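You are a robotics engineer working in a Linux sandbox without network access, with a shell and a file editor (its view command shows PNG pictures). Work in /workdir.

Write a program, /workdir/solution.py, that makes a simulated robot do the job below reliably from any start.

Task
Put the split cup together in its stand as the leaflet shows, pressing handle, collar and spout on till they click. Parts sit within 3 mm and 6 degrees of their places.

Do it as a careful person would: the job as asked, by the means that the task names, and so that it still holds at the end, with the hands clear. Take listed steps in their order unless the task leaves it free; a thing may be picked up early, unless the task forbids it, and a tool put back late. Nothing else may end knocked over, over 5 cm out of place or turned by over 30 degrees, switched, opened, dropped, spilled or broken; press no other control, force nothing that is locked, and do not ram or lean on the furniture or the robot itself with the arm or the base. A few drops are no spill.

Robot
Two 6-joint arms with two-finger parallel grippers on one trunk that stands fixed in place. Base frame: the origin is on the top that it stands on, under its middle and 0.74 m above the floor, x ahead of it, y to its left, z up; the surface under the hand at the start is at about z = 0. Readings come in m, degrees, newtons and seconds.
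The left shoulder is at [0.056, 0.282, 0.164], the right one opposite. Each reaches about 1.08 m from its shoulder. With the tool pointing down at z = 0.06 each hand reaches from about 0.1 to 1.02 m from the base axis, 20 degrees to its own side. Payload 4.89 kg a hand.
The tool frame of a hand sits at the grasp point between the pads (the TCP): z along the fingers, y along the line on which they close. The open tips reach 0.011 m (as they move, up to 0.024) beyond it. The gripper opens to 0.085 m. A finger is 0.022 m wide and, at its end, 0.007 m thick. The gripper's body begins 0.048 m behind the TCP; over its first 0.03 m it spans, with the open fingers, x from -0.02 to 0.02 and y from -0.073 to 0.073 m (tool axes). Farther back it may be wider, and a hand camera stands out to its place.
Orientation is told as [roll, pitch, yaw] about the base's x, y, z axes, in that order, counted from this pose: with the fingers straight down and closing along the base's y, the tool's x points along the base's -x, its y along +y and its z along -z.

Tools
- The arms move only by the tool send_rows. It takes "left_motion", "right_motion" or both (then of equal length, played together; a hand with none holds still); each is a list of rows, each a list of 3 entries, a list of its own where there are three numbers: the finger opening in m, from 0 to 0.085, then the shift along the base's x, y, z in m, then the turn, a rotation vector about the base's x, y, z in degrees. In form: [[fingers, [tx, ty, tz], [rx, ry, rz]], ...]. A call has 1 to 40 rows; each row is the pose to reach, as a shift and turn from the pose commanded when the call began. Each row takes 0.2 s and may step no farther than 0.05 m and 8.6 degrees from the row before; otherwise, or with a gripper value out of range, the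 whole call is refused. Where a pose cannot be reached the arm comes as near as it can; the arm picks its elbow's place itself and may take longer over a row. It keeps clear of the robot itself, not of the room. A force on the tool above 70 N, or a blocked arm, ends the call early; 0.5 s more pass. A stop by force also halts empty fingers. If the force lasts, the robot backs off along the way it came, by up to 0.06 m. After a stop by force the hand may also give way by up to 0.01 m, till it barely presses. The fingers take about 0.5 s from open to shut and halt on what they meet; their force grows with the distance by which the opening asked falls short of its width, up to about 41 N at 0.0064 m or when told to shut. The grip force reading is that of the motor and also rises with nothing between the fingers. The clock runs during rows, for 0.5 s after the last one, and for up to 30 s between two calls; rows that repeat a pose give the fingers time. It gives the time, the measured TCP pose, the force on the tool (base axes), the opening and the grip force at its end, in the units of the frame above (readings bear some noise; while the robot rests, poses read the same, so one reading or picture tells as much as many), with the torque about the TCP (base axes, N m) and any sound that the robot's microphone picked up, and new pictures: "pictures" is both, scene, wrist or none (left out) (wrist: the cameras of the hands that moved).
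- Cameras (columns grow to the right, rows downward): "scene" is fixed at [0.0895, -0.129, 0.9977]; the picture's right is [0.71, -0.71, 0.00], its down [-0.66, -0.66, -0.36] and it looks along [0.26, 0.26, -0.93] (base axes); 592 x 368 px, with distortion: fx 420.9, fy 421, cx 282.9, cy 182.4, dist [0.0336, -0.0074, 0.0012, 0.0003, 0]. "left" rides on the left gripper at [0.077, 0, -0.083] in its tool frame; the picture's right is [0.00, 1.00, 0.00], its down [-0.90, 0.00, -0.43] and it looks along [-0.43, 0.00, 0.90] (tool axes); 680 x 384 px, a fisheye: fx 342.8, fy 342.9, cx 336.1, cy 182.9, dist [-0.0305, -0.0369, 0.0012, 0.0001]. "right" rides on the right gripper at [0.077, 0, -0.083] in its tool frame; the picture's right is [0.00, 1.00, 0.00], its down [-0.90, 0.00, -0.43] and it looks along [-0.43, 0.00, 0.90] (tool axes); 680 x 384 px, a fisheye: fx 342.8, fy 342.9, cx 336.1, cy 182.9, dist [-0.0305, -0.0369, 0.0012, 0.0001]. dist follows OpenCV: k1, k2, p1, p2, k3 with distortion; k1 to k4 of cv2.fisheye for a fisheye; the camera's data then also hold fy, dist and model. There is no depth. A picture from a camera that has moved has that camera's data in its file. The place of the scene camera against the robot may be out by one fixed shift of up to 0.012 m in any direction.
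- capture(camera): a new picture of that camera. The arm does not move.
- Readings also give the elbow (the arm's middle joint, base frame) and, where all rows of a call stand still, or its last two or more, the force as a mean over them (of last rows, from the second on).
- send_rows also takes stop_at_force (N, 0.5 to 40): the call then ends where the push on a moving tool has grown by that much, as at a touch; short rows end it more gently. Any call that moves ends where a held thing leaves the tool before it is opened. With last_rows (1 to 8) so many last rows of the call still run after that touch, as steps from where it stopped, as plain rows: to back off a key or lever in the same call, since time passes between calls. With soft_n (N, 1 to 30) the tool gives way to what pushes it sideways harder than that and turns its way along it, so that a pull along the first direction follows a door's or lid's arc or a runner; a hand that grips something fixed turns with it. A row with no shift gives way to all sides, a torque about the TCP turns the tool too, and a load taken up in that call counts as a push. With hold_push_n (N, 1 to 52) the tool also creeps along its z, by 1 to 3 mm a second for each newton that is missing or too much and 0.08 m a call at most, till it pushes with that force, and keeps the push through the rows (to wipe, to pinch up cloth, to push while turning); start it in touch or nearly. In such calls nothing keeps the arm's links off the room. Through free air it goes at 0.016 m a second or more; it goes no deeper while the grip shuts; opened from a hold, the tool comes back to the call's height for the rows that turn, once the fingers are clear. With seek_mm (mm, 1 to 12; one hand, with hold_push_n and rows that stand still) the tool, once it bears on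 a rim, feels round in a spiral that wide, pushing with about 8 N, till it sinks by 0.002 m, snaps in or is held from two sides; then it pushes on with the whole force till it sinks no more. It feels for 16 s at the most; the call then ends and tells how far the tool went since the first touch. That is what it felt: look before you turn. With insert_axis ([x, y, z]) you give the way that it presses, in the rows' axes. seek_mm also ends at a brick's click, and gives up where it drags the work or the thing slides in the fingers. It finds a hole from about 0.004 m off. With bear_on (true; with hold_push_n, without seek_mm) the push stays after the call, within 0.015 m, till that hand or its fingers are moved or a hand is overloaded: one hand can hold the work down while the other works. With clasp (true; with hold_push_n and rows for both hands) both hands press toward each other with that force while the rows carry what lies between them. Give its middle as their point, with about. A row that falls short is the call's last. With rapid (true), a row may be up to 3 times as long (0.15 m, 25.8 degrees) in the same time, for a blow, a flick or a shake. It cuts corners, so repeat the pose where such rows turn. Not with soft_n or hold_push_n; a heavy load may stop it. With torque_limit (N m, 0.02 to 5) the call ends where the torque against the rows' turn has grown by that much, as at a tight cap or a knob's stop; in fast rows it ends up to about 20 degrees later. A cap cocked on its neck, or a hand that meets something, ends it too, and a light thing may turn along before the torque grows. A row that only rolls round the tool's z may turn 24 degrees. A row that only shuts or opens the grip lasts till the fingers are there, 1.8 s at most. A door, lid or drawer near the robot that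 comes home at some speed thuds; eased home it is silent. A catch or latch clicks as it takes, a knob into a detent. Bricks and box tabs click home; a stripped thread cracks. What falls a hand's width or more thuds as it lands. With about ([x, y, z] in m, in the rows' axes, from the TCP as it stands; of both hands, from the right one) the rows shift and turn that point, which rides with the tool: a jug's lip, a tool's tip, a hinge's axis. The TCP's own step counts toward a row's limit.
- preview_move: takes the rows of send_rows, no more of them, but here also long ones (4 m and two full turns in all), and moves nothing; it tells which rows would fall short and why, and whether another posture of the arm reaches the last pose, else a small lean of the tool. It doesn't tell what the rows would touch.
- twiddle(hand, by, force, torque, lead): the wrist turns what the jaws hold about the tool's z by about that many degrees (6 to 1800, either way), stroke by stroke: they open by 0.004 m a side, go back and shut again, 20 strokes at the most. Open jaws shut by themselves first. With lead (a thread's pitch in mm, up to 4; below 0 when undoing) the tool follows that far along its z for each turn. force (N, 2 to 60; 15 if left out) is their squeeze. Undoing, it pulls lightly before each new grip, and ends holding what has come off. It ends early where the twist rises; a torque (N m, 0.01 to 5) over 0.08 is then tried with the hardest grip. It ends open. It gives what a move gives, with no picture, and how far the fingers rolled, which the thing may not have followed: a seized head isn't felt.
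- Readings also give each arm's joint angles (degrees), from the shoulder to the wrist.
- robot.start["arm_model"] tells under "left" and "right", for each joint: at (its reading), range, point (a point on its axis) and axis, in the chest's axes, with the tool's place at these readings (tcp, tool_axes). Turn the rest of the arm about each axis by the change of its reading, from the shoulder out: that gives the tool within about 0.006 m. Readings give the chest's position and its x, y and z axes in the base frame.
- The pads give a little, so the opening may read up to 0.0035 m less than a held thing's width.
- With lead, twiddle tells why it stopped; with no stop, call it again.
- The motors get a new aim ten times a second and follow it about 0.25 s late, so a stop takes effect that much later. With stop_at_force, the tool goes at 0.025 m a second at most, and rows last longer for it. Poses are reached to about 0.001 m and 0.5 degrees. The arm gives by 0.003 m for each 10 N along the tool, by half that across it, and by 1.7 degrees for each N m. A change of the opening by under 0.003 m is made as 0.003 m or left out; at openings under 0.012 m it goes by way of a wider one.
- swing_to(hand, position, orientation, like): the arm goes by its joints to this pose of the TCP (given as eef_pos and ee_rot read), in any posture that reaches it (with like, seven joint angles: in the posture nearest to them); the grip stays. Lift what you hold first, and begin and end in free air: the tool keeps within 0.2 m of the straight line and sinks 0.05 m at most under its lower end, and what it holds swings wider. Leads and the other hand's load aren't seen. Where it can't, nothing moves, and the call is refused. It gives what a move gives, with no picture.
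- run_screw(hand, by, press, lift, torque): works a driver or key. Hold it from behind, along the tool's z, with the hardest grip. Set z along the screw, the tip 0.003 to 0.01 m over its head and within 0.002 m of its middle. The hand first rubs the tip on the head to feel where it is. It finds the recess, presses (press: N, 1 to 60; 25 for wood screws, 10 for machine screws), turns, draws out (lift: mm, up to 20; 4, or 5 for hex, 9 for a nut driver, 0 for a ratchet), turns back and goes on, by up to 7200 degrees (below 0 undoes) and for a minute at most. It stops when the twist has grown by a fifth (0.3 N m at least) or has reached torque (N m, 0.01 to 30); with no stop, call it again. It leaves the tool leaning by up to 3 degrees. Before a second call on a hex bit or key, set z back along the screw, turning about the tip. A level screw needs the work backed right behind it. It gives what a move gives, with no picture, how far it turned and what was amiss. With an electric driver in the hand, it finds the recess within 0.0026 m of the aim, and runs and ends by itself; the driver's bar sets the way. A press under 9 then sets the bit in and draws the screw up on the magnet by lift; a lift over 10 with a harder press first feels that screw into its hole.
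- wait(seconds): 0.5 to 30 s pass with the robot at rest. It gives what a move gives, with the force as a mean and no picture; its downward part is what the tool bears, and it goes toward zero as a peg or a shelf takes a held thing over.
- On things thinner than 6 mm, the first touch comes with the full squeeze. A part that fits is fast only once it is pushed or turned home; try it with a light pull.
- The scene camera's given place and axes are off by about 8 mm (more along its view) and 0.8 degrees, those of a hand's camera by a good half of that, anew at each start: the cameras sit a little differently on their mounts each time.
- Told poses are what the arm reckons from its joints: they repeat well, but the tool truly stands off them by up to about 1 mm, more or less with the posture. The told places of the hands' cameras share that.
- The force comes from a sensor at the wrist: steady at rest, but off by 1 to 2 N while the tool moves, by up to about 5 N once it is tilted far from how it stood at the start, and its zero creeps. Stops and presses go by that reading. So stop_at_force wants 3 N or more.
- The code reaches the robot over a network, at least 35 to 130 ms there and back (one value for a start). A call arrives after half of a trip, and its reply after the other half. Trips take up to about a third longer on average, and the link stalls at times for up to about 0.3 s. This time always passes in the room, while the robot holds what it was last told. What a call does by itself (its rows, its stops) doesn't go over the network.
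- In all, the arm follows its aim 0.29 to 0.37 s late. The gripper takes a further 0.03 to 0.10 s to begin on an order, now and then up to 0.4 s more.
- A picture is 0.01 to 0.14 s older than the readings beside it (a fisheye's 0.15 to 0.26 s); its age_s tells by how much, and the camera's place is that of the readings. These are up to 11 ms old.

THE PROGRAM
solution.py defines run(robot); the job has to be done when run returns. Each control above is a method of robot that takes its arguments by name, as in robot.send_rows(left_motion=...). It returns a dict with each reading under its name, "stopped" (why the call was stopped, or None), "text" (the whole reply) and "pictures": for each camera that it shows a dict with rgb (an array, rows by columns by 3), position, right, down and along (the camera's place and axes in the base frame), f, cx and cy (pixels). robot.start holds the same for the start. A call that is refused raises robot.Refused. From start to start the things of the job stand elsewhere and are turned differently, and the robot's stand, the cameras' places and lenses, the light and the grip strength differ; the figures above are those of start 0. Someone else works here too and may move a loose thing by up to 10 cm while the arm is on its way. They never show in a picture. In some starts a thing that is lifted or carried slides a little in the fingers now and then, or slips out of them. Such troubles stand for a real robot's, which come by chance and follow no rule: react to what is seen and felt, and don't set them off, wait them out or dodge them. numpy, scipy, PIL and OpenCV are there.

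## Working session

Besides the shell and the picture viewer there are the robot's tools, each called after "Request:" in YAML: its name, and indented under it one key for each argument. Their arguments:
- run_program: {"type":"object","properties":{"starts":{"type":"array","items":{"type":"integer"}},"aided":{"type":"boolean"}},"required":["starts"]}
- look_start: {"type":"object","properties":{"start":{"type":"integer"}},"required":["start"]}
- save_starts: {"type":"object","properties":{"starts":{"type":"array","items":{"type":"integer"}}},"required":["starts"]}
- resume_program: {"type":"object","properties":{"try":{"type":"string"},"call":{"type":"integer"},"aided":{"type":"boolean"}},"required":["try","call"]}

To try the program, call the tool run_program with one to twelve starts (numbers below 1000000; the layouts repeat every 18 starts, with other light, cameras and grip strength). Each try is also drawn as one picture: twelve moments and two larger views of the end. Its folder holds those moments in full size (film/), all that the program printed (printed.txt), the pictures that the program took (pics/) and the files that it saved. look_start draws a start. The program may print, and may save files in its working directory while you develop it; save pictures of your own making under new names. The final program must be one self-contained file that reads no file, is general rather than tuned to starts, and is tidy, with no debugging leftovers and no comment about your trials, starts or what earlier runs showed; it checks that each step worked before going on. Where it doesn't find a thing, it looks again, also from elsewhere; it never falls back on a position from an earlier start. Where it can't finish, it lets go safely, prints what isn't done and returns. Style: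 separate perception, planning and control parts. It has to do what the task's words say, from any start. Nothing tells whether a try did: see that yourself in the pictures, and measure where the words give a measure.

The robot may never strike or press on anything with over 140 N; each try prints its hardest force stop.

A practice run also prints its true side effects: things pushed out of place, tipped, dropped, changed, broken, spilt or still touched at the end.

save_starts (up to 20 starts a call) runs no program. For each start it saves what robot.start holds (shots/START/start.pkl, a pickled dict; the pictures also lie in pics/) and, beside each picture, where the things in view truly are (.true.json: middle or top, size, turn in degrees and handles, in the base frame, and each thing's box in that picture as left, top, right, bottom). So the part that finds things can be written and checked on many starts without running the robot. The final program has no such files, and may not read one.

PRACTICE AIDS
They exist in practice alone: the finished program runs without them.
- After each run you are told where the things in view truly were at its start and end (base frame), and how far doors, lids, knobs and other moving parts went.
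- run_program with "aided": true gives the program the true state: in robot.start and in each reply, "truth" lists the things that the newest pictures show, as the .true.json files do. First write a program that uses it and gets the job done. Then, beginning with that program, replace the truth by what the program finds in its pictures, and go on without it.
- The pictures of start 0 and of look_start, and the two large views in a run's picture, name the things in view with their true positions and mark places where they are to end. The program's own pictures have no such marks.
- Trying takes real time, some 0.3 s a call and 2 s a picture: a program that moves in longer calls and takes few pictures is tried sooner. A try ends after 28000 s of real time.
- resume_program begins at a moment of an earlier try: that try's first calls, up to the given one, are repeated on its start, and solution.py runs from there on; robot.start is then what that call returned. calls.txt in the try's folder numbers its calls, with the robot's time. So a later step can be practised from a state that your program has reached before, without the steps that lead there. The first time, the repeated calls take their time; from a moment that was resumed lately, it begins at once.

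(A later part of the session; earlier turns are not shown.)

View /workdir/dev/sheet.png

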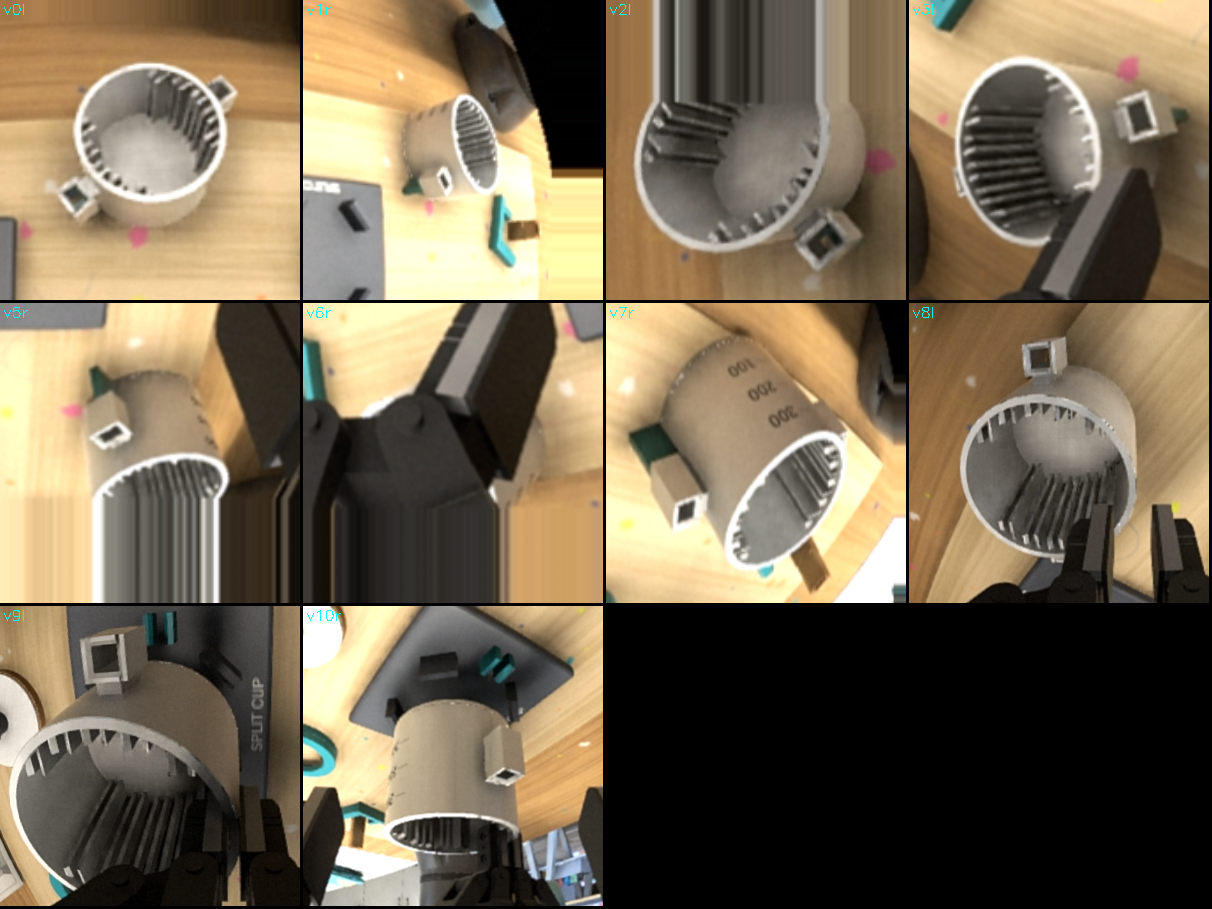

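```bash
cd /workdir && wc -l src/* && cat src/00_head.py src/10_shapes.py
```

```text
   233 src/00_head.py
   131 src/10_shapes.py
   292 src/20_vision.py
   219 src/30_search.py
   127 src/40_scene.py
    92 src/50_arm.py
   168 src/55_grasps.py
   355 src/60_planner.py
   153 src/70_control.py
   414 src/80_job.py
  2184 total
"""Puts the split cup together in its stand, in the order of the leaflet.

Perception fits models of the parts to the pictures of the two hand cameras. Planning picks grasps, viewpoints and
routes that keep clear of what was seen. Control turns them into rows and reads forces and sounds. The job ties
them together: each part is found, picked, measured in the hand, felt into its seat, pressed home and checked.
"""
import contextlib
import functools
import itertools
from collections import Counter, defaultdict
from dataclasses import dataclass, replace

import cv2
import numpy as np
from scipy.linalg import block_diag
from scipy.spatial import ConvexHull
from scipy.spatial.distance import cdist
from scipy.spatial.transform import Rotation

MM = 1e-3
DEG = np.pi / 180
X, Y, Z = np.eye(3)


# ======================================================================================
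# Geometry: poses are 4 x 4 matrices, lengths are in m and angles in degrees
# ======================================================================================

def unit(v):
    v = np.asarray(v, float)
    return v / np.maximum(np.linalg.norm(v, axis=-1, keepdims=True), 1e-12)


def pose_of(position=(0, 0, 0), axes=None):
    pose = np.eye(4)
    pose[:3, 3] = position
    if axes is not None:
        pose[:3, :3] = axes
    return pose


def shift(x=0.0, y=0.0, z=0.0):
    return pose_of((x, y, z))


def turn(axis, angle):
    return pose_of(axes=Rotation.from_rotvec(unit(axis) * angle * DEG).as_matrix())


def inverse(pose):
    return pose_of(-pose[:3, :3].T @ pose[:3, 3], pose[:3, :3].T)


def carry(pose, points):
    return np.asarray(points, float) @ pose[:3, :3].T + pose[:3, 3]


def moved(pose, by):
    """The pose shifted in base axes."""
    return pose_of(by) @ pose


def twist_pose(twist):
    return pose_of(twist[3:], Rotation.from_rotvec(twist[:3]).as_matrix())


def pose_twist(pose):
    return np.r_[Rotation.from_matrix(pose[:3, :3]).as_rotvec(), pose[:3, 3]]


def apart(a, b):
    """Distance and angle between two poses."""
    twist = pose_twist(inverse(a) @ b)
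    return np.linalg.norm(twist[3:]), np.linalg.norm(twist[:3]) / DEG


def angle_between(a, b):
    return np.arccos(np.clip(unit(a) @ unit(b), -1, 1)) / DEG


def heading(v):
    return np.arctan2(v[1], v[0]) / DEG


def wrap(angle):
    return (angle + 180) % 360 - 180


def between(a, b, part):
    """The pose that lies this part of the way from a to b."""
    spin = Rotation.from_matrix(b[:3, :3] @ a[:3, :3].T).as_rotvec()
    return pose_of(a[:3, 3] + part * (b[:3, 3] - a[:3, 3]),
                   Rotation.from_rotvec(spin * part).as_matrix() @ a[:3, :3])


def box(x0, x1, y0, y1, z0, z1):
    """Corners of a box given in mm."""
    return np.array(list(itertools.product((x0, x1), (y0, y1), (z0, z1)))) * MM


def rounded_box(x0, x1, y0, y1, z0, z1, radius):
    core = box(x0 + radius, x1 - radius, y0 + radius, y1 - radius, z0 + radius, z1 - radius)
    sides = np.sign(core - core.mean(0))
    arc = [np.roll([np.cos(a), np.sin(a), 0], k) for k in range(3) for a in np.arange(3) * np.pi / 6]
    return (core[:, None] + sides[:, None] * np.array(arc) * radius * MM).reshape(-1, 3)


def drum(radius, z0, z1, sides=48):
    """Corners of an upright cylinder given in mm."""
    a = np.arange(sides) * 2 * np.pi / sides
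    radius = radius * 2 / (1 + np.cos(np.pi / sides))
    return np.array([[radius * np.cos(t), radius * np.sin(t), z] for z in (z0, z1) for t in a]) * MM


class Hull:
    """A convex solid, with points sampled along its edges."""

    def __init__(self, corners, spacing=2.5 * MM):
        self.corners = corners
        planes = ConvexHull(corners).equations
        on = np.abs(corners @ planes[:, :3].T + planes[:, 3]) < 1e-7
        on, first = np.unique(on, axis=1, return_index=True)
        self.normals, self.offsets = planes[first, :3], planes[first, 3]
        i, j = np.nonzero(np.triu(on.astype(int) @ on.T >= 2, 1))
        spans = corners[j] - corners[i]
        counts = (np.linalg.norm(spans, axis=1) / spacing + 0.27).astype(int)
        edge = np.repeat(np.arange(len(i)), counts)
        rank = np.arange(len(edge)) - (np.cumsum(counts) - counts)[edge]
        self.points = corners[i][edge] + spans[edge] * ((rank + 1) / (counts[edge] + 1))[:, None]
        self.tangents = unit(spans)[edge]
        self.faces = self.normals[np.argsort(~(on[i] & on[j]), axis=1)[:, :2]][edge]
        self.sharp = np.sum(self.faces[:, 0] * self.faces[:, 1], 1) < 0.8

    def span(self, eye, rays):
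        """Where rays enter and leave the solid, and through which faces."""
        slope = rays @ self.normals.T
        slope[np.abs(slope) < 1e-9] = 1e-9
        t = -(self.normals @ eye + self.offsets) / slope
        enter, leave = np.where(slope < 0, t, -np.inf), np.where(slope > 0, t, np.inf)
        return enter.max(1), leave.min(1), self.normals[enter.argmax(1)], self.normals[leave.argmin(1)]

    def distance(self, points):
        """About how far points lie outside; below zero inside."""
        nearest, first = points, None
        for _ in range(3):
            beyond = nearest @ self.normals.T + self.offsets
            face, most = beyond.argmax(1), beyond.max(1)
            nearest = nearest - np.maximum(most, 0)[:, None] * self.normals[face]
            first = most if first is None else first
        return np.where(first > 0, np.linalg.norm(points - nearest, axis=1), first)


class Solid:
    """A convex solid of one colour, less a convex hollow. Only traced solids are fitted to pictures."""

    def __init__(self, corners, colour, hollow=None, traced=True):
        self.hull, self.colour, self.traced = Hull(corners), colour, traced
        self.hollow = None if hollow is None else Hull(hollow)
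        self.middle = corners.mean(0)
        self.reach = np.linalg.norm(corners - self.middle, axis=1).max()
        self.low, self.high = corners.min(0), corners.max(0)
        if hollow is not None:
            outer, inner = (np.column_stack([h.normals, h.offsets]) for h in (self.hull, self.hollow))
            self.walls = inner[np.abs(inner[:, None] - outer).max(2).min(1) > 1e-6]

    def distance(self, points):
        distance = self.hull.distance(points)
        if self.hollow is None:
            return distance
        return np.maximum(distance, -(points @ self.walls[:, :3].T + self.walls[:, 3]).max(1))

    def cast(self, eye, rays):
        """Depth and surface normal where rays first meet the solid."""
        enter, leave, face, _ = self.hull.span(eye, rays)
        if self.hollow is not None:
            opens, closes, _, wall = self.hollow.span(eye, rays)
            inside = (opens < enter + 1e-6) & (closes > enter)
            enter = np.where(inside, closes, enter)
            face[inside] = -wall[inside]
        return np.where((enter < leave - 1e-6) & (enter > 0), enter, np.inf), face


class Shape:
    """A rigid part made of solids; the first gives it its colour."""

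    def __init__(self, *solids):
        self.solids = solids
        self.corners = np.vstack([s.hull.corners for s in solids])
        self.low, self.high = self.corners.min(0), self.corners.max(0)
        self.middle, self.colour = (self.low + self.high) / 2, solids[0].colour
        self.radius = np.linalg.norm(self.corners - self.middle, axis=1).max()
        self.balls = np.array([s.middle for s in solids]), np.array([s.reach for s in solids])
        hulls = [h for s in solids if s.traced for h in (s.hull, s.hollow) if h is not None]
        self.points, self.tangents, self.faces, self.sharp = (
            np.concatenate([getattr(h, key) for h in hulls]) if hulls else None
            for key in ("points", "tangents", "faces", "sharp"))

    def skin(self):
        """Points spread over the edges, at most one in each 3 mm cell."""
        hulls = [h for s in self.solids for h in (s.hull, s.hollow) if h is not None]
        points = np.vstack([self.corners, *[h.points for h in hulls]])
        return points[np.unique(np.round(points / (3 * MM)), axis=0, return_index=True)[1]]

    def flesh(self):
        """Points spread through the traced solids, more of them in the larger ones."""
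        random, points = np.random.default_rng(0), []
        for solid in (s for s in self.solids if s.traced):
            inner = random.uniform(solid.low, solid.high, (2000, 3))
            points.append(inner[solid.distance(inner) < -0.9 * MM][:int(solid.reach / (0.5 * MM))])
        return random.permutation(np.vstack(points))

    def edges_from(self, eye):
        """Indices of the edge points that can show as a crease or an outline from there."""
        facing = np.einsum("nfk,nk->nf", self.faces, self.points - eye) < 0
        return np.flatnonzero(self.sharp | (facing[:, 0] != facing[:, 1]))

    def solids_along(self, eye, rays):
        """The solids that some rays may meet, each with the indices of those rays."""
        offsets = self.balls[0] - eye
        near = (np.sum(offsets ** 2, 1) - self.balls[1] ** 2)[:, None] < (offsets @ rays.T) ** 2
        return [(self.solids[k], np.flatnonzero(near[k])) for k in np.flatnonzero(near.any(1))]

    def clearance(self, points, radii, horizon):
        """The least distance from balls at these points, if it is under the horizon."""
        near = np.maximum(self.low - points, points - self.high).max(1) < radii + horizon
        points, radii, least = points[near], radii[near], horizon
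        for solid in self.solids if len(points) else ():
            near = np.maximum(solid.low - points, points - solid.high).max(1) < radii + least
            if near.any():
                least = min(least, (solid.distance(points[near]) - radii[near]).min())
        return least


# ======================================================================================
# The kit and the gripper. Each part's frame has z up as it is when assembled; the x of
# stand and cup points to the handle. Numbers are in mm.
# ======================================================================================

def spun(corners, angle):
    return carry(turn(Z, angle), corners)


def trough(back, tip, floor):
    """The spout's tapered, rising channel, by its half widths and its floor's height at the back."""
    return np.array([[x, side * half, z + rise] for x, half, rise in ((14.5, back, 0), (-33.4, tip, 4.1))
                     for side in (-1, 1) for z in (floor, 65.5)]) * MM


def ribs():
    return [Solid(spun(box(inner, np.sqrt(41.5 ** 2 - y ** 2), y - 1, y + 1, 3, 77), angle), "white", traced=False)
            for groove, inner in ((0, 33.5), (13, 30.5), (-13, 30.5), (26, 22), (-26, 22))
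            for y in (groove - 3.1, groove + 3.1) for angle in (0, 180)]


def divider(length, colour):
    return Shape(Solid(box(-length / 2, length / 2, -1.5, 1.5, 0, 75), colour))


SHAPES = {
    "stand": Shape(
        Solid(rounded_box(-80, 80, -65, 65, -14, 0, 4), "grey"),
        *[Solid(spun(box(44, 52, -13, 13, 0, 20), a), "grey", traced=False) for a in (45, 135, 225, 315)],
        *[Solid(box(48, 66, y - 2.5, y + 2.5, 0, 14), "teal") for y in (-6, 6)]),
    "cup": Shape(
        Solid(drum(43.2, 0, 80), "white", drum(40, 3, 80)),
        Solid(box(48, 64, -10, 10, 32, 60), "white", box(50.3, 61.9, -8, 8, 35, 60)),
        Solid(box(-64, -48, -8, 8, 32, 60), "white", box(-61.9, -50.3, -6, 6, 35, 60)),
        *[Solid(spun(box(42, 48, -4, 4, 32, 60), a), "white", traced=False) for a in (0, 180)],
        Solid(box(43, 63, -3, 3, 0.5, 32), "teal"),
        *ribs()),
    "long divider": divider(78, "pink"),
    "medium divider": divider(73, "lime"),
    "short divider": divider(56, "orange"),
    "handle": Shape(
        Solid(rounded_box(-11, 52, -9, 9, 24, 34, 2.2), "teal"),
        Solid(rounded_box(37.2, 51.7, -8.6, 8.6, -21.7, 26, 3.5), "teal"),
        Solid(box(-4.6, 4.6, -6.4, 6.4, 0.3, 24), "teal")),
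    "collar": Shape(
        Solid(drum(47.9, 8, 16), "teal", drum(34.6, 8, 16)),
        Solid(drum(47.9, 0, 8), "teal", drum(45, 0, 8))),
    "spout": Shape(
        Solid(trough(19, 9, 52.5), "teal", trough(16, 6, 55.5)),
        Solid(box(-7, 7, -7.7, 7.7, 24, 52), "teal"),
        Solid(box(-4.5, 4.5, -4.5, 4.5, 0, 24), "teal")),
    "lid": Shape(
        Solid(drum(39.1, 7, 10), "white"),
        Solid(drum(34, 0, 7), "white", traced=False),
        Solid(drum(8.8, 10, 24.4, 20), "grey"),
        Solid(drum(11.7, 24.4, 31.5, 24), "grey")),
}

BOARD_THICKNESS, STAND_HEIGHT = 9 * MM, 14 * MM
RACKS = ((200, -60), (200, 30), (200, 120), (330, -15), (330, 75))

# The board with its holders, in the frame of the stand that is fixed on it.
SHAPES["board"] = Shape(
    Solid(box(-440, 440, -140, 200, -23, -14), "wood", traced=False),
    *[Solid(box(x - 22, x + 22, y - 10, y + 10, -14, 1), "wood", box(x - 22, x + 22, y - 2.2, y + 2.2, -14, 1), False)
      for x, y in RACKS],
    Solid(box(-309, -291, 96, 114, -14, 42), "wood", box(-305.5, -294.5, 99.5, 110.5, 18, 42), False),
    Solid(box(-352, -336, -50, -30, -14, 42), "wood", traced=False),
    Solid(drum(42, -14, -6, 24) + 140 * MM * Y, "wood", drum(35, -14, -6, 24) + 140 * MM * Y, False))

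# What bounds the working space round the board: the table, the leaflet, two walls and a sill.
SHAPES["room"] = Shape(*[Solid(corners, "room", traced=False) for corners in (
    box(-900, 900, -600, 600, -60, -23),
    np.array([[x, y, z] for x in (-300, 300) for y, z in ((198, -23), (335, 252), (430, 252), (430, -23))]) * MM,
    box(-900, 900, 400, 500, -23, 1200),
    box(605, 700, -600, 500, -23, 1200),
    box(-900, -265, 330, 430, 85, 140))])

# The bracket and pole that carry the scene camera, in the base frame.
SHAPES["mast"] = Shape(*[Solid(corners, "room", traced=False) for corners in (
    box(-130, 75, -55, 55, 0, 140),
    np.vstack([box(-20, 20, -20, 20, 117, 118), box(-180, -140, -20, 20, 699, 700)]))])


def resting(kind, down, period=360, level=BOARD_THICKNESS):
    """The part's pose at rest with this direction of its own downward, and the turn after which it looks the same."""
    pose = pose_of(axes=Rotation.align_vectors([-Z], [unit(down)])[0].as_matrix())
    return shift(z=level - carry(pose, SHAPES[kind].corners)[:, 2].min()) @ pose, period


RESTS = {
    "stand": [resting("stand", -Z)],
    "cup": [resting("cup", -Z)],
    **{kind: [resting(kind, -Z, 180), resting(kind, Y, 180)]
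       for kind in ("long divider", "medium divider", "short divider")},
    "handle": [resting("handle", Y), resting("handle", -Y)],
    "collar": [resting("collar", -Z, 1)],
    "spout": [resting("spout", -Z, level=41 * MM)],
    "lid": [resting("lid", -Z, 1)],
}


def fingertip(gap):
    """How far the tips reach beyond the TCP at this opening."""
    return np.sqrt(0.0575 ** 2 - (gap / 2 - 0.0057) ** 2) - 0.033


@functools.lru_cache(maxsize=None)
def gripper_at(millimetres):
    h, tip = millimetres / 2, fingertip(millimetres * MM) / MM
    swing = np.arctan2(37, 44) - np.arcsin((h - 5.7) / 57.5) - 0.12
    crank_y, crank_z = 30.6 + 31.7 * np.cos(swing), -83.5 + 31.7 * np.sin(swing)
    links = (
        [(11, h, tip), (11, h + 7.5, tip), (11, h + 7.5, tip - 38), (11, h, tip - 38)],
        [(7.5, h + 7, tip - 5), (7.5, h + 13, tip - 6), (13.5, h + 31, tip - 45), (13.5, h + 28, tip - 55),
         (13.5, h + 2, tip - 49), (13.5, h + 2, tip - 39)],
        [(19.5, h + 2, tip - 43), (19.5, h + 8, tip - 38.5), (19.5, h + 13, tip - 45), (19.5, 19, -82), (19.5, 7, -80)],
        [(14, h + 19, tip - 52), (14, h + 31, tip - 46), (14, crank_y + 7, crank_z + 2), (14, crank_y + 3, crank_z - 7),
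         (14, 30, -90), (14, crank_y - 6, crank_z)])
    pieces = [np.array(link) * MM * [1, side, 1] for link in links for side in (-1, 1)]
    pieces = [np.vstack([piece, piece * [-1, 1, 1]]) for piece in pieces]
    pieces += [box(-15, 15, -25, 25, -105, -48), box(-15, 15, -43, 43, -105, -70), drum(38, -160, -103, 12),
               box(-57, -30, -18, 18, -121, -82), box(62, 99, -14, 14, -116, -81), box(36, 66, -6, 6, -127, -103)]
    return Shape(*[Solid(corners, "black", traced=False) for corners in pieces])


def gripper_shape(gap):
    """The gripper with its camera, in its tool frame."""
    return gripper_at(int(np.clip(round(gap / MM), 0, 85)))
```

```bash
cd /workdir && cat src/20_vision.py src/30_search.py
```

```text
# ======================================================================================
# Perception, part 1: pictures, and fitting the parts' edges to them
# ======================================================================================

WOOD = np.exp([0.15, 0.0, -0.28])
NEUTRAL = ("white", "grey")


def ramp(value, low, high):
    return np.clip((value - low) / (high - low), 0, 1)


def likeness(rgb, colour):
    """How well white-balanced pixels match a colour of the kit, from 0 to 1."""
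    r, g, b = np.moveaxis(np.log(np.maximum(rgb, 0) + 6), -1, 0)
    red, blue = r - g, b - g
    if colour == "teal":
        return ramp(-red, 0.10, 0.28) * ramp(blue, -0.40, -0.22) * ramp(-blue, -0.36, -0.24)
    if colour == "pink":
        return ramp(red, 0.25, 0.45) * ramp(blue + 0.35 * red, -0.05, 0.12)
    if colour == "lime":
        return ramp(-blue - 2.2 * np.abs(red), 0.2, 0.45)
    if colour == "orange":
        return np.maximum(ramp(red, 0.38, 0.52), ramp(red + 0.6 * blue, 0.07, 0.17)) * ramp(-blue - 0.3 * red, 0, 0.08)
    if colour not in NEUTRAL:
        return np.ones_like(red)
    neutral = ramp(blue - red, -0.36, -0.20) * ramp(red, -0.30, -0.16) * ramp(-red, -0.35, -0.2)
    if colour == "white":
        return neutral * ramp(g, np.log(45), np.log(75))
    return neutral * ramp(-g, -np.log(210), -np.log(170))


class Unknown:
    """A pose under estimation, with a prior; it is fixed while it has no spread."""

    def __init__(self, pose=None):
        self.pose = np.eye(4) if pose is None else pose.copy()
        self.prior = self.stiffness = None

    def expect(self, spread, frame=None, prior=None):
        """Sets the prior (by default the present pose) and its spread, in degrees and mm about the frame."""
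        self.prior, self.stiffness = (self.pose if prior is None else prior).copy(), None
        if spread is not None:
            local = np.eye(4) if frame is None else inverse(frame) @ self.pose
            axes = local[:3, :3]
            adjoint = np.block([[axes, np.zeros((3, 3))], [np.cross(local[:3, 3], axes.T).T, axes]])
            scaled = adjoint / (np.asarray(spread, float) * np.repeat([DEG, MM], 3))[:, None]
            self.stiffness = scaled.T @ scaled
        return self


class Body(Unknown):
    """A shape in the base frame or, while a hand holds it, in that hand's tool frame."""

    def __init__(self, kind, pose, hand=None, shape=None):
        super().__init__(pose)
        self.kind, self.hand, self.shape = kind, hand, shape or SHAPES[kind]
        self.support = self.evidence = self.fidelity = 0.0
        self.views, self.seat = [], None

    @property
    def middle(self):
        return carry(self.pose, self.shape.middle)

    def seen_in(self, view):
        return self.pose if self.hand is None else view.tools[self.hand] @ self.pose

    def expect_resting(self, tilt, yaw, across, height, prior=None):
        return self.expect((tilt, tilt, yaw, across, across, height), pose_of(self.middle), prior)


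class Camera(Unknown):
    """A hand's camera: its pose in the tool frame, its lens and its colour cast."""

    def __init__(self, picture, hand, tool):
        u, _, vt = np.linalg.svd(np.column_stack([picture[k] for k in ("right", "down", "along")]))
        super().__init__(inverse(tool) @ pose_of(picture["position"], u @ vt))
        self.hand, self.gain = hand, np.ones(3)
        self.focal = np.array([picture["f"], picture["fy"]])
        self.centre = np.array([picture["cx"], picture["cy"]])
        self.dist = np.asarray(picture["dist"], float)
        self.size = np.array(np.shape(picture["rgb"])[1::-1])

    def balance(self, rgb):
        """Sets the colour gains from a picture that mostly shows the wooden board."""
        logs = np.log(rgb[rgb.min(2) > 50] + 6.0)
        self.gain = WOOD / np.exp(np.median(logs - logs[:, 1:2], axis=0))

    def bend(self, theta):
        return theta * np.polyval(np.r_[self.dist[::-1], 1], theta ** 2)

    def pixels(self, points):
        off = np.maximum(np.hypot(points[..., 0], points[..., 1]), 1e-9)
        bent = self.bend(np.minimum(np.arctan2(off, points[..., 2]), 1.25))
        return self.centre + self.focal * points[..., :2] * (bent / off)[..., None]

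    def rays(self, pixels):
        flat = (np.asarray(pixels, float) - self.centre) / self.focal
        bent = np.maximum(np.linalg.norm(flat, axis=-1), 1e-9)
        table = np.linspace(0, 1.25, 400)
        theta = np.interp(bent, self.bend(table), table)
        return np.concatenate([flat * (np.sin(theta) / bent)[..., None], np.cos(theta)[..., None]], -1)


def cast(eye, rays, placed):
    """Depth, normal, colour and index of what the rays meet first among pairs of shape and pose."""
    depth, normal = np.full(len(rays), 9.0), np.zeros((len(rays), 3))
    colour, owner = np.full(len(rays), "", "U6"), np.full(len(rays), -1)
    for index, (shape, pose) in enumerate(placed):
        local_eye, local_rays = carry(inverse(pose), eye), rays @ pose[:3, :3]
        for solid, near in shape.solids_along(local_eye, local_rays):
            d, n = solid.cast(local_eye, local_rays[near])
            first = d < depth[near]
            hit = near[first]
            depth[hit], normal[hit], colour[hit], owner[hit] = d[first], n[first] @ pose[:3, :3].T, solid.colour, index
    return depth, normal, colour, owner


class View:
    """A hand camera's picture, with where both grippers were. The sway is the error in that arm's told pose."""

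    def __init__(self, camera, rgb, tools, gaps):
        self.camera, self.tools, self.sway = camera, tools, Unknown()
        self.rgb = (rgb * camera.gain).astype(np.float32)
        bright = (cv2.blur(self.rgb.max(2), (5, 5)) > 6).astype(np.uint8)
        self.lit = cv2.erode(bright, np.ones((7, 7), np.uint8), borderValue=0)
        self.grippers = [Body("gripper", np.eye(4), hand, gripper_shape(gaps[hand])) for hand in tools]

    @property
    def pose(self):
        return self.tools[self.camera.hand] @ self.camera.pose @ self.sway.pose

    @property
    def eye(self):
        return self.pose[:3, 3]

    def pixels(self, points):
        return self.camera.pixels(carry(inverse(self.pose), points))

    def rays(self, pixels):
        return self.camera.rays(pixels) @ self.pose[:3, :3].T

    def on_level(self, rays, height):
        return self.eye + rays * ((height - self.eye[2]) / np.minimum(rays[..., 2], -1e-3))[..., None]

    def cast(self, rays, bodies):
        return cast(self.eye, rays, [(body.shape, body.seen_in(self)) for body in bodies])


def sample(image, pixels, smooth=cv2.INTER_LINEAR):
    """The image's values at an array of pixels with two leading axes."""
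    pixels = pixels.astype(np.float32)
    return cv2.remap(image, pixels[..., 0], pixels[..., 1], smooth)


@dataclass
class Edges:
    """Edge points of a body that show in a view, and where the picture has them."""
    view: View
    body: Body
    index: np.ndarray
    pixels: np.ndarray
    across: np.ndarray
    colours: np.ndarray
    brighter: np.ndarray
    found: np.ndarray = None
    weight: np.ndarray = None

    def local(self):
        return carry(inverse(self.view.pose) @ self.body.seen_in(self.view), self.body.shape.points[self.index])

    def misfit(self):
        return np.sum((self.view.camera.pixels(self.local()) - self.found) * self.across, 1)

    def misses(self):
        """By how many pixels each point misses an edge in the picture."""
        return np.where(self.weight > 0.12, np.abs(self.misfit()), np.inf)


def visible_edges(view, body, bodies):
    """Keeps the edge points that nothing hides and whose two sides differ in colour, slope or depth."""
    pose, eye = body.seen_in(view), view.eye
    index = body.shape.edges_from(carry(inverse(pose), eye))
    points, tangents = carry(pose, body.shape.points[index]), body.shape.tangents[index] @ pose[:3, :3].T
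    pixels = view.pixels(points)
    sideways = np.cross(tangents, unit(points - eye))
    keep = (sample(view.lit, pixels[None], cv2.INTER_NEAREST)[0] > 0) & (np.linalg.norm(sideways, axis=1) > 0.15)
    index, points, tangents, pixels, sideways = (a[keep] for a in (index, points, tangents, pixels, unit(sideways)))
    if not len(index):
        return None
    distance = np.linalg.norm(points - eye, axis=1)
    step = sideways * (distance * 0.8 / view.camera.focal[0])[:, None]
    scene = [body] + [b for b in bodies if b is not body]
    depth, normal, colour, owner = (a.reshape(3, len(points), *a.shape[1:]) for a in
                                    view.cast(unit(np.vstack([points - step, points + step, points]) - eye), scene))
    unhidden = depth[2] > distance - 1.2 * MM
    depth, normal, colour, owner = depth[:2], normal[:2], colour[:2], owner[:2]
    hands = view.cast(unit(np.vstack([points - 3 * step, points + 3 * step]) - eye), view.grippers)[0].reshape(2, -1)
    level = np.abs(depth - distance) < 10 * MM
    differs = (colour[0] != colour[1]) | (np.sum(normal[0] * normal[1], 1) < 0.75) | ~level.all(0)
    keep = (unhidden & differs & ((owner == 0) & level).any(0) & (depth > distance - 10 * MM).all(0)
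            & (hands > distance + 10 * MM).all(0))
    if not keep.any():
        return None
    along = unit(view.pixels(points + tangents * 0.1 * MM) - pixels)
    across = along[:, ::-1] * [1, -1]
    across *= np.sign(np.sum(across * (view.pixels(points + step) - pixels), 1))[:, None]
    brighter = np.where(colour[0] == colour[1], normal[1, :, 2] - normal[0, :, 2], 0)
    return Edges(view, body, index[keep], pixels[keep], across[keep], colour[:, keep], brighter[keep])


def search_edges(edges, reach):
    """Looks across each edge point for the step in the picture that suits the colours on its two sides.

    Little is asked of white or grey beside a coloured part, as that part shades and tints it.
    """
    steps = np.arange(-reach - 3, reach + 3.1, 0.5)
    line = edges.pixels[:, None] + steps[:, None] * edges.across[:, None]
    along = (edges.across[:, ::-1] * [1, -1])[:, None]
    profile = np.mean([sample(edges.view.rgb, line + k * along, cv2.INTER_CUBIC) for k in (-1, 0, 1)], 0)
    change = profile[:, 8:-4] - profile[:, 4:-8]
    sides, steps = np.stack([profile[:, 2:-10], profile[:, 10:-2]]), steps[6:-6]
    size = np.linalg.norm(change, axis=2)
    contrast = size / (np.linalg.norm(sides.mean(0), axis=2) + 40)
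    suits = np.ones_like(size)
    for colour in set(edges.colours.ravel()) - {"", "wood"}:
        match = likeness(sides, colour)
        has = (edges.colours == colour)[..., None]
        least = 0.45 if colour in NEUTRAL and edges.body.shape.colour not in NEUTRAL else 0.1
        suits *= np.where(has, least + (1 - least) * match, 1).prod(0)
        suits *= np.where(has[::-1] & ~has, 1 - (0.4 if colour in NEUTRAL else 0.7) * match, 1).prod(0)
    suits *= np.where(change.sum(2) * edges.brighter[:, None] < -0.5 * size, 0.3, 1)
    peak = np.zeros_like(size, bool)
    peak[:, 1:-1] = (size[:, 1:-1] >= size[:, :-2]) & (size[:, 1:-1] > size[:, 2:])
    quality = peak * suits * contrast / (contrast + 0.12) * ramp(contrast, 0.02, 0.06)
    best = np.clip((quality * np.exp(-0.5 * (steps / reach) ** 2)).argmax(1), 1, len(steps) - 2)
    row = np.arange(len(best))
    low, top, high = size[row, best - 1], size[row, best], size[row, best + 1]
    offset = steps[best] + 0.25 * np.clip((high - low) / np.maximum(2 * top - low - high, 1e-6), -1, 1)
    edges.found = edges.pixels + offset[:, None] * edges.across
    edges.weight = quality[row, best]
    return edges


def adjust(traces, unknowns, tolerance):
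    """One robust Gauss-Newton step on all unknown poses."""
    place = {id(u): slice(6 * k, 6 * k + 6) for k, u in enumerate(unknowns)}
    normal = block_diag(*[u.stiffness for u in unknowns])
    pull = -normal @ np.concatenate([pose_twist(inverse(u.prior) @ u.pose) for u in unknowns])
    for edges in traces:
        view, body, local = edges.view, edges.body, edges.local()
        misfits = np.sum((view.camera.pixels(local + 1e-6 * np.eye(4, 3)[:, None]) - edges.found) * edges.across, 2)
        misfit, slope = misfits[3], (misfits[:3] - misfits[3]).T / 1e-6
        body_slope = slope @ (inverse(view.pose) @ body.seen_in(view))[:3, :3]
        by_camera = -np.hstack([np.cross(local, slope), slope])
        by_body = np.hstack([np.cross(body.shape.points[edges.index], body_slope), body_slope])
        jacobian = np.zeros((len(local), len(pull)))
        for unknown, block in ((body, by_body), (view.camera, by_camera), (view.sway, by_camera)):
            if id(unknown) in place:
                jacobian[:, place[id(unknown)]] = block
        weight = edges.weight / (1 + (misfit / tolerance) ** 2) ** 2 / max(tolerance, 1.0) ** 2
        normal += jacobian.T @ (jacobian * weight[:, None])
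        pull -= jacobian.T @ (weight * misfit)
    step = np.linalg.solve(normal, pull)
    for unknown in unknowns:
        unknown.pose = unknown.pose @ twist_pose(step[place[id(unknown)]])


SWAY = (0.06, 0.06, 0.06, 0.4, 0.4, 0.4)
COARSE, FINE, SETTLED = (14, 10, 7, 5, 3, 2, 2), (7, 5, 3, 2, 2), (3, 2, 2)


def fit(views, bodies, others=(), reaches=FINE, loose=()):
    """Fits the bodies, and the loose cameras or sways, to the pictures. The other bodies only hide things.

    Each body is left with its evidence (edge points confirmed), its support (their share of those expected)
    and its fidelity (the like share, counting each point by how closely it fits).
    """
    unknowns = [u for u in (*bodies, *loose) if u.stiffness is not None]
    traces = []
    for reach in reaches:
        traces = [visible_edges(view, body, [*bodies, *others]) for view in views for body in bodies]
        traces = [search_edges(edges, reach) for edges in traces if edges is not None]
        for tolerance in (reach, reach / 2, reach / 2.5) if unknowns else ():
            adjust(traces, unknowns, tolerance)
    for body in bodies:
        misses = np.concatenate([[np.inf], *[edges.misses() for edges in traces if edges.body is body]])
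        body.evidence = np.sum(misses < 1.1)
        body.support, body.fidelity = body.evidence / len(misses), np.mean(np.exp(-misses ** 2))
    return traces


# ======================================================================================
# Perception, part 2: finding a part anywhere in the pictures
# ======================================================================================

def unexplained(view, colour, known, inside):
    """Where the picture has this colour within the working area, less the grippers and the known things."""
    height, width = view.lit.shape
    rays = view.rays(np.stack(np.meshgrid(np.arange(1, width, 3), np.arange(1, height, 3)), -1))
    expected = view.cast(rays.reshape(-1, 3), [*known, *view.grippers])[2].reshape(rays.shape[:2])

    def mask(cells):
        cells = cv2.dilate(cells.astype(np.uint8), np.ones((3, 3), np.uint8))
        return np.kron(cells, np.ones((3, 3), np.uint8))[:height, :width] > 0

    area = mask(inside(view.on_level(rays, 0.01)) | inside(view.on_level(rays, 0.1)))
    explained = mask(np.isin(expected, (colour, "black")))
    if colour == "white":
        brightness = view.rgb[..., 1]
        explained |= mask(expected == "grey") & (brightness < 0.8 * np.median(brightness[view.lit > 0]))
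    match = likeness(cv2.GaussianBlur(view.rgb, (0, 0), 0.8), colour)
    return (match * area * view.lit * ~explained).astype(np.float32)


def seeds(view, match, shape, most=5):
    """Rays to the densest patches of a colour map, at the size that the shape would have."""
    size = view.camera.focal[0] * shape.radius / view.eye[2]
    dense = cv2.GaussianBlur(cv2.medianBlur(match, 3), (0, 0), 0.5 * size)
    rays = []
    while len(rays) < most and dense.max() > 0.04:
        spot = cv2.minMaxLoc(dense)[3]
        rays.append(view.rays(spot))
        cv2.circle(dense, spot, int(1.5 * size), 0, -1)
    return rays


class Window:
    """A small pinhole picture of a colour map round a spot, in which a shape's outline is slid about."""
    CELLS = 22

    def __init__(self, view, match, spot, shape, known):
        self.view, self.shape, self.spot = view, shape, spot
        ray, cell = unit(spot - view.eye), 1.2 * shape.radius / np.linalg.norm(spot - view.eye) / self.CELLS
        right = unit(np.cross(ray, view.pose[:3, 1]))
        u, v = np.meshgrid(*2 * [np.arange(-2 * self.CELLS, 2 * self.CELLS + 1) * cell])
        rays = unit(ray + u[..., None] * right + v[..., None] * np.cross(ray, right))
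        self.match = sample(match, view.pixels(view.eye + rays))
        self.rays = rays[self.CELLS:-self.CELLS, self.CELLS:-self.CELLS]
        self.open_to = view.cast(self.rays.reshape(-1, 3), known)[0] + 15 * MM

    def slide(self, attitude):
        """The best score of the outline in this attitude, and the ray on which it is reached."""
        placed = [(self.shape, centred(self.shape, attitude, self.spot))]
        depth, _, colour, _ = cast(self.view.eye, self.rays.reshape(-1, 3), placed)
        covered = colour == self.shape.colour
        whole, inner = (mask.reshape(self.rays.shape[:2]).astype(np.float32)
                        for mask in (covered, covered & (depth < self.open_to)))
        rim = cv2.dilate(whole, np.ones((7, 7), np.uint8)) - whole
        scores = cv2.matchTemplate(self.match, (inner - rim) / max(inner.sum(), 1), cv2.TM_CCORR)
        _, score, _, (column, row) = cv2.minMaxLoc(scores)
        return score * inner.sum() ** 0.15 / self.CELLS ** 0.3, self.rays[row, column]


def centred(shape, attitude, spot):
    """The shape's pose in this attitude with its middle on the spot."""
    return moved(attitude, spot - carry(attitude, shape.middle))


def resting_guesses(view, kind, known, inside):
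    """Scored rough poses of a part at rest, from how well its outline covers the picture's patches of its colour."""
    shape = SHAPES[kind]
    match = unexplained(view, shape.colour, known, inside)
    for ray, (rest, period) in itertools.product(seeds(view, match, shape), RESTS[kind]):
        attitudes, height = [turn(Z, yaw) @ rest for yaw in range(0, period, 15)], carry(rest, shape.middle)[2]
        window = Window(view, match, view.on_level(ray, height), shape, [])
        score, nearer = max(map(window.slide, attitudes[::2]), key=lambda slid: slid[0])
        if score > 0.2:
            slid = list(map(Window(view, match, view.on_level(nearer, height), shape, []).slide, attitudes))
            for k, (score, best) in enumerate(slid):
                if score >= max(0.3, slid[k - 1][0], slid[(k + 1) % len(slid)][0]):
                    yield score, centred(shape, attitudes[k], view.on_level(best, height))


def crossing(views, rays):
    """Where two rays come nearest to each other, and by how much they miss."""
    lengths = np.linalg.lstsq(np.column_stack([rays[0], -rays[1]]), views[1].eye - views[0].eye, rcond=None)[0]
    ends = [view.eye + length * ray for view, length, ray in zip(views, lengths, rays)]
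    return np.mean(ends, 0), np.linalg.norm(ends[0] - ends[1])


def tumbled_guesses(views, kind, known, inside):
    """Scored rough poses of a part that may lie anyhow, from two pictures."""
    shape, count = SHAPES[kind], 110
    attitudes = [turn(Z, 137.5 * k) @ turn(Y, np.arccos(1 - (2 * k + 1) / count) / DEG) @ turn(Z, spin)
                 for k in range(count) for spin in range(0, RESTS[kind][0][1], 20)]
    matches = [unexplained(view, shape.colour, known, inside) for view in views]
    for rays in itertools.product(*[seeds(view, match, shape, 3) for view, match in zip(views, matches)]):
        spot, miss = crossing(views, rays)
        if miss < 0.6 * shape.radius and -0.02 < spot[2] < 0.18:
            for some in (attitudes[::7], attitudes):
                windows, found = [Window(view, match, spot, shape, known) for view, match in zip(views, matches)], []
                for attitude in some:
                    scores, best = zip(*[window.slide(attitude) for window in windows])
                    middle, miss = crossing(views, best)
                    found.append((np.mean(scores) - miss / shape.radius, middle, attitude))
                score, spot, _ = max(found, key=lambda guess: guess[0])
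                if score < 0.15:
                    break
            else:
                yield from ((score, centred(shape, attitude, middle))
                            for score, middle, attitude in found if score > 0.15)


def agreement(views, body, others):
    """For each colour of the body that is in sight, how well the pictures have it there."""
    matches = defaultdict(list)
    for view in views:
        points = carry(body.seen_in(view), body.shape.flesh)
        pixels = view.pixels(points)[None]
        _, _, colour, owner = view.cast(unit(points - view.eye), [body, *others, *view.grippers])
        seen = (owner == 0) & (sample(view.lit, pixels, cv2.INTER_NEAREST)[0] > 0)
        for name in set(colour[seen]):
            matches[name].extend(likeness(sample(view.rgb, pixels)[0, seen & (colour == name)], name))
    return {name: np.mean(values) for name, values in matches.items() if len(values) >= 8}


def shows(view, body, others):
    return agreement([view], body, others).get(body.shape.colour, 0) > 0.3


def hidden(view, body, others):
    """Whether other things would hide nearly all of the body."""
    points = carry(body.seen_in(view), body.shape.flesh)
    return np.mean(view.cast(unit(points - view.eye), [body, *others, *view.grippers])[3] == 0) < 0.15


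def merit(views, body, others):
    """How well a fitted body's edges and colours agree with the pictures."""
    return body.fidelity * body.evidence ** 0.25 * (1 + min(agreement(views, body, others).values(), default=0))


def same_place(a, b, shape):
    return np.linalg.norm(carry(a, shape.corners) - carry(b, shape.corners), axis=1).max() < 0.3 * shape.radius


def borne_out(kind, guesses, first, views, known, spread, tries):
    """Fits the best guesses to the pictures that gave them and then to all. Yields the parts that stand up to it."""
    tried = []
    for _, pose in sorted(guesses, key=lambda guess: -guess[0]):
        if len(tried) < tries and not any(same_place(pose, other, SHAPES[kind]) for other in tried):
            tried.append(pose)
            body = Body(kind, pose).expect_resting(*spread)
            fit(first, [body], known, COARSE)
            if body.support > 0.35 and len(views) > len(first):
                fit(views, [body], known, FINE)
            if body.support > 0.45 and body.evidence > 30 and any(shows(view, body, known) for view in first):
                yield body


def look_alike(kind):
    """A turn of the part that leaves it looking much the same though it would no longer fit, or None."""
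    spin = {"collar": turn(X, 180), "long divider": turn(Y, 90), "medium divider": turn(Y, 90)}.get(kind)
    middle = pose_of(SHAPES[kind].middle)
    return None if spin is None else middle @ spin @ inverse(middle)


def likelier_pose(body, views, others):
    """The body's pose or, if the pictures fit that clearly better, its look-alike."""
    spin = look_alike(body.kind)
    if spin is None:
        return body.pose
    trials = [Body(body.kind, pose, body.hand).expect_resting(2, 2, 2, 2) for pose in (body.pose, body.pose @ spin)]
    for trial in trials:
        fit(views, [trial], others, FINE)
    return trials[1].pose if trials[1].fidelity > trials[0].fidelity + 0.025 else body.pose


def search(kind, views, known, inside, mislaid=False, hints=()):
    """The part of this kind that the pictures bear out best, or None.

    A part is taken to be at rest, unless it is mislaid: then it may lie anyhow, or at one of the hinted poses.
    """
    found, sightings = [], 0
    for view in views:
        if sightings < 2 or mislaid:
            guesses = resting_guesses(view, kind, known, inside)
            bodies = list(borne_out(kind, guesses, [view], views, known, (6, 10, 10, 4), 6))
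            found, sightings = found + bodies, sightings + bool(bodies)
    if mislaid:
        found += borne_out(kind, [(1, pose) for pose in hints], views, views, known, (3, 3, 2, 4), len(hints))
        plainest = sorted(views, key=lambda view: -unexplained(view, SHAPES[kind].colour, known, inside).sum())
        for pair in itertools.combinations(plainest, 2):
            found += borne_out(kind, tumbled_guesses(pair, kind, known, inside), pair, views, known, (12, 12, 8, 8), 30)
            if any(body.support > 0.6 for body in found):
                break
    found = [body for body in found if inside(body.middle)]
    best = max(found, key=lambda body: merit(views, body, known), default=None)
    if best is not None and mislaid:
        best.pose = likelier_pose(best, views, known)
    return best


def calibrate(views, stand, inside):
    """Fits the stand and the cameras' mounts to pictures from several sides."""
    cameras = list({id(view.camera): view.camera for view in views}.values())
    traces = []
    for view in views:
        alone = search("stand", [view], [], inside)
        if alone is not None and np.all(np.array(apart(alone.pose, stand.pose)) < (0.04, 10)):
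            traces += [replace(edges, body=stand) for edges in fit([view], [alone], reaches=(2,))]
    stand.pose = pose_of([*stand.pose[:2, 3], BOARD_THICKNESS + STAND_HEIGHT]) @ turn(Z, heading(stand.pose[:3, 0]))
    stand.expect_resting(0.1, 5, 20, 0.5)
    for camera in cameras:
        camera.expect((0.4, 0.4, 0.4, 3, 3, 3))
    for tolerance in (40, 20, 10, 5, 3):
        adjust(traces, [stand, *cameras], tolerance)
    used = [edges.view for edges in traces]
    fit(used, [stand], reaches=SETTLED, loose=cameras + [view.sway.expect(SWAY) for view in used])
```

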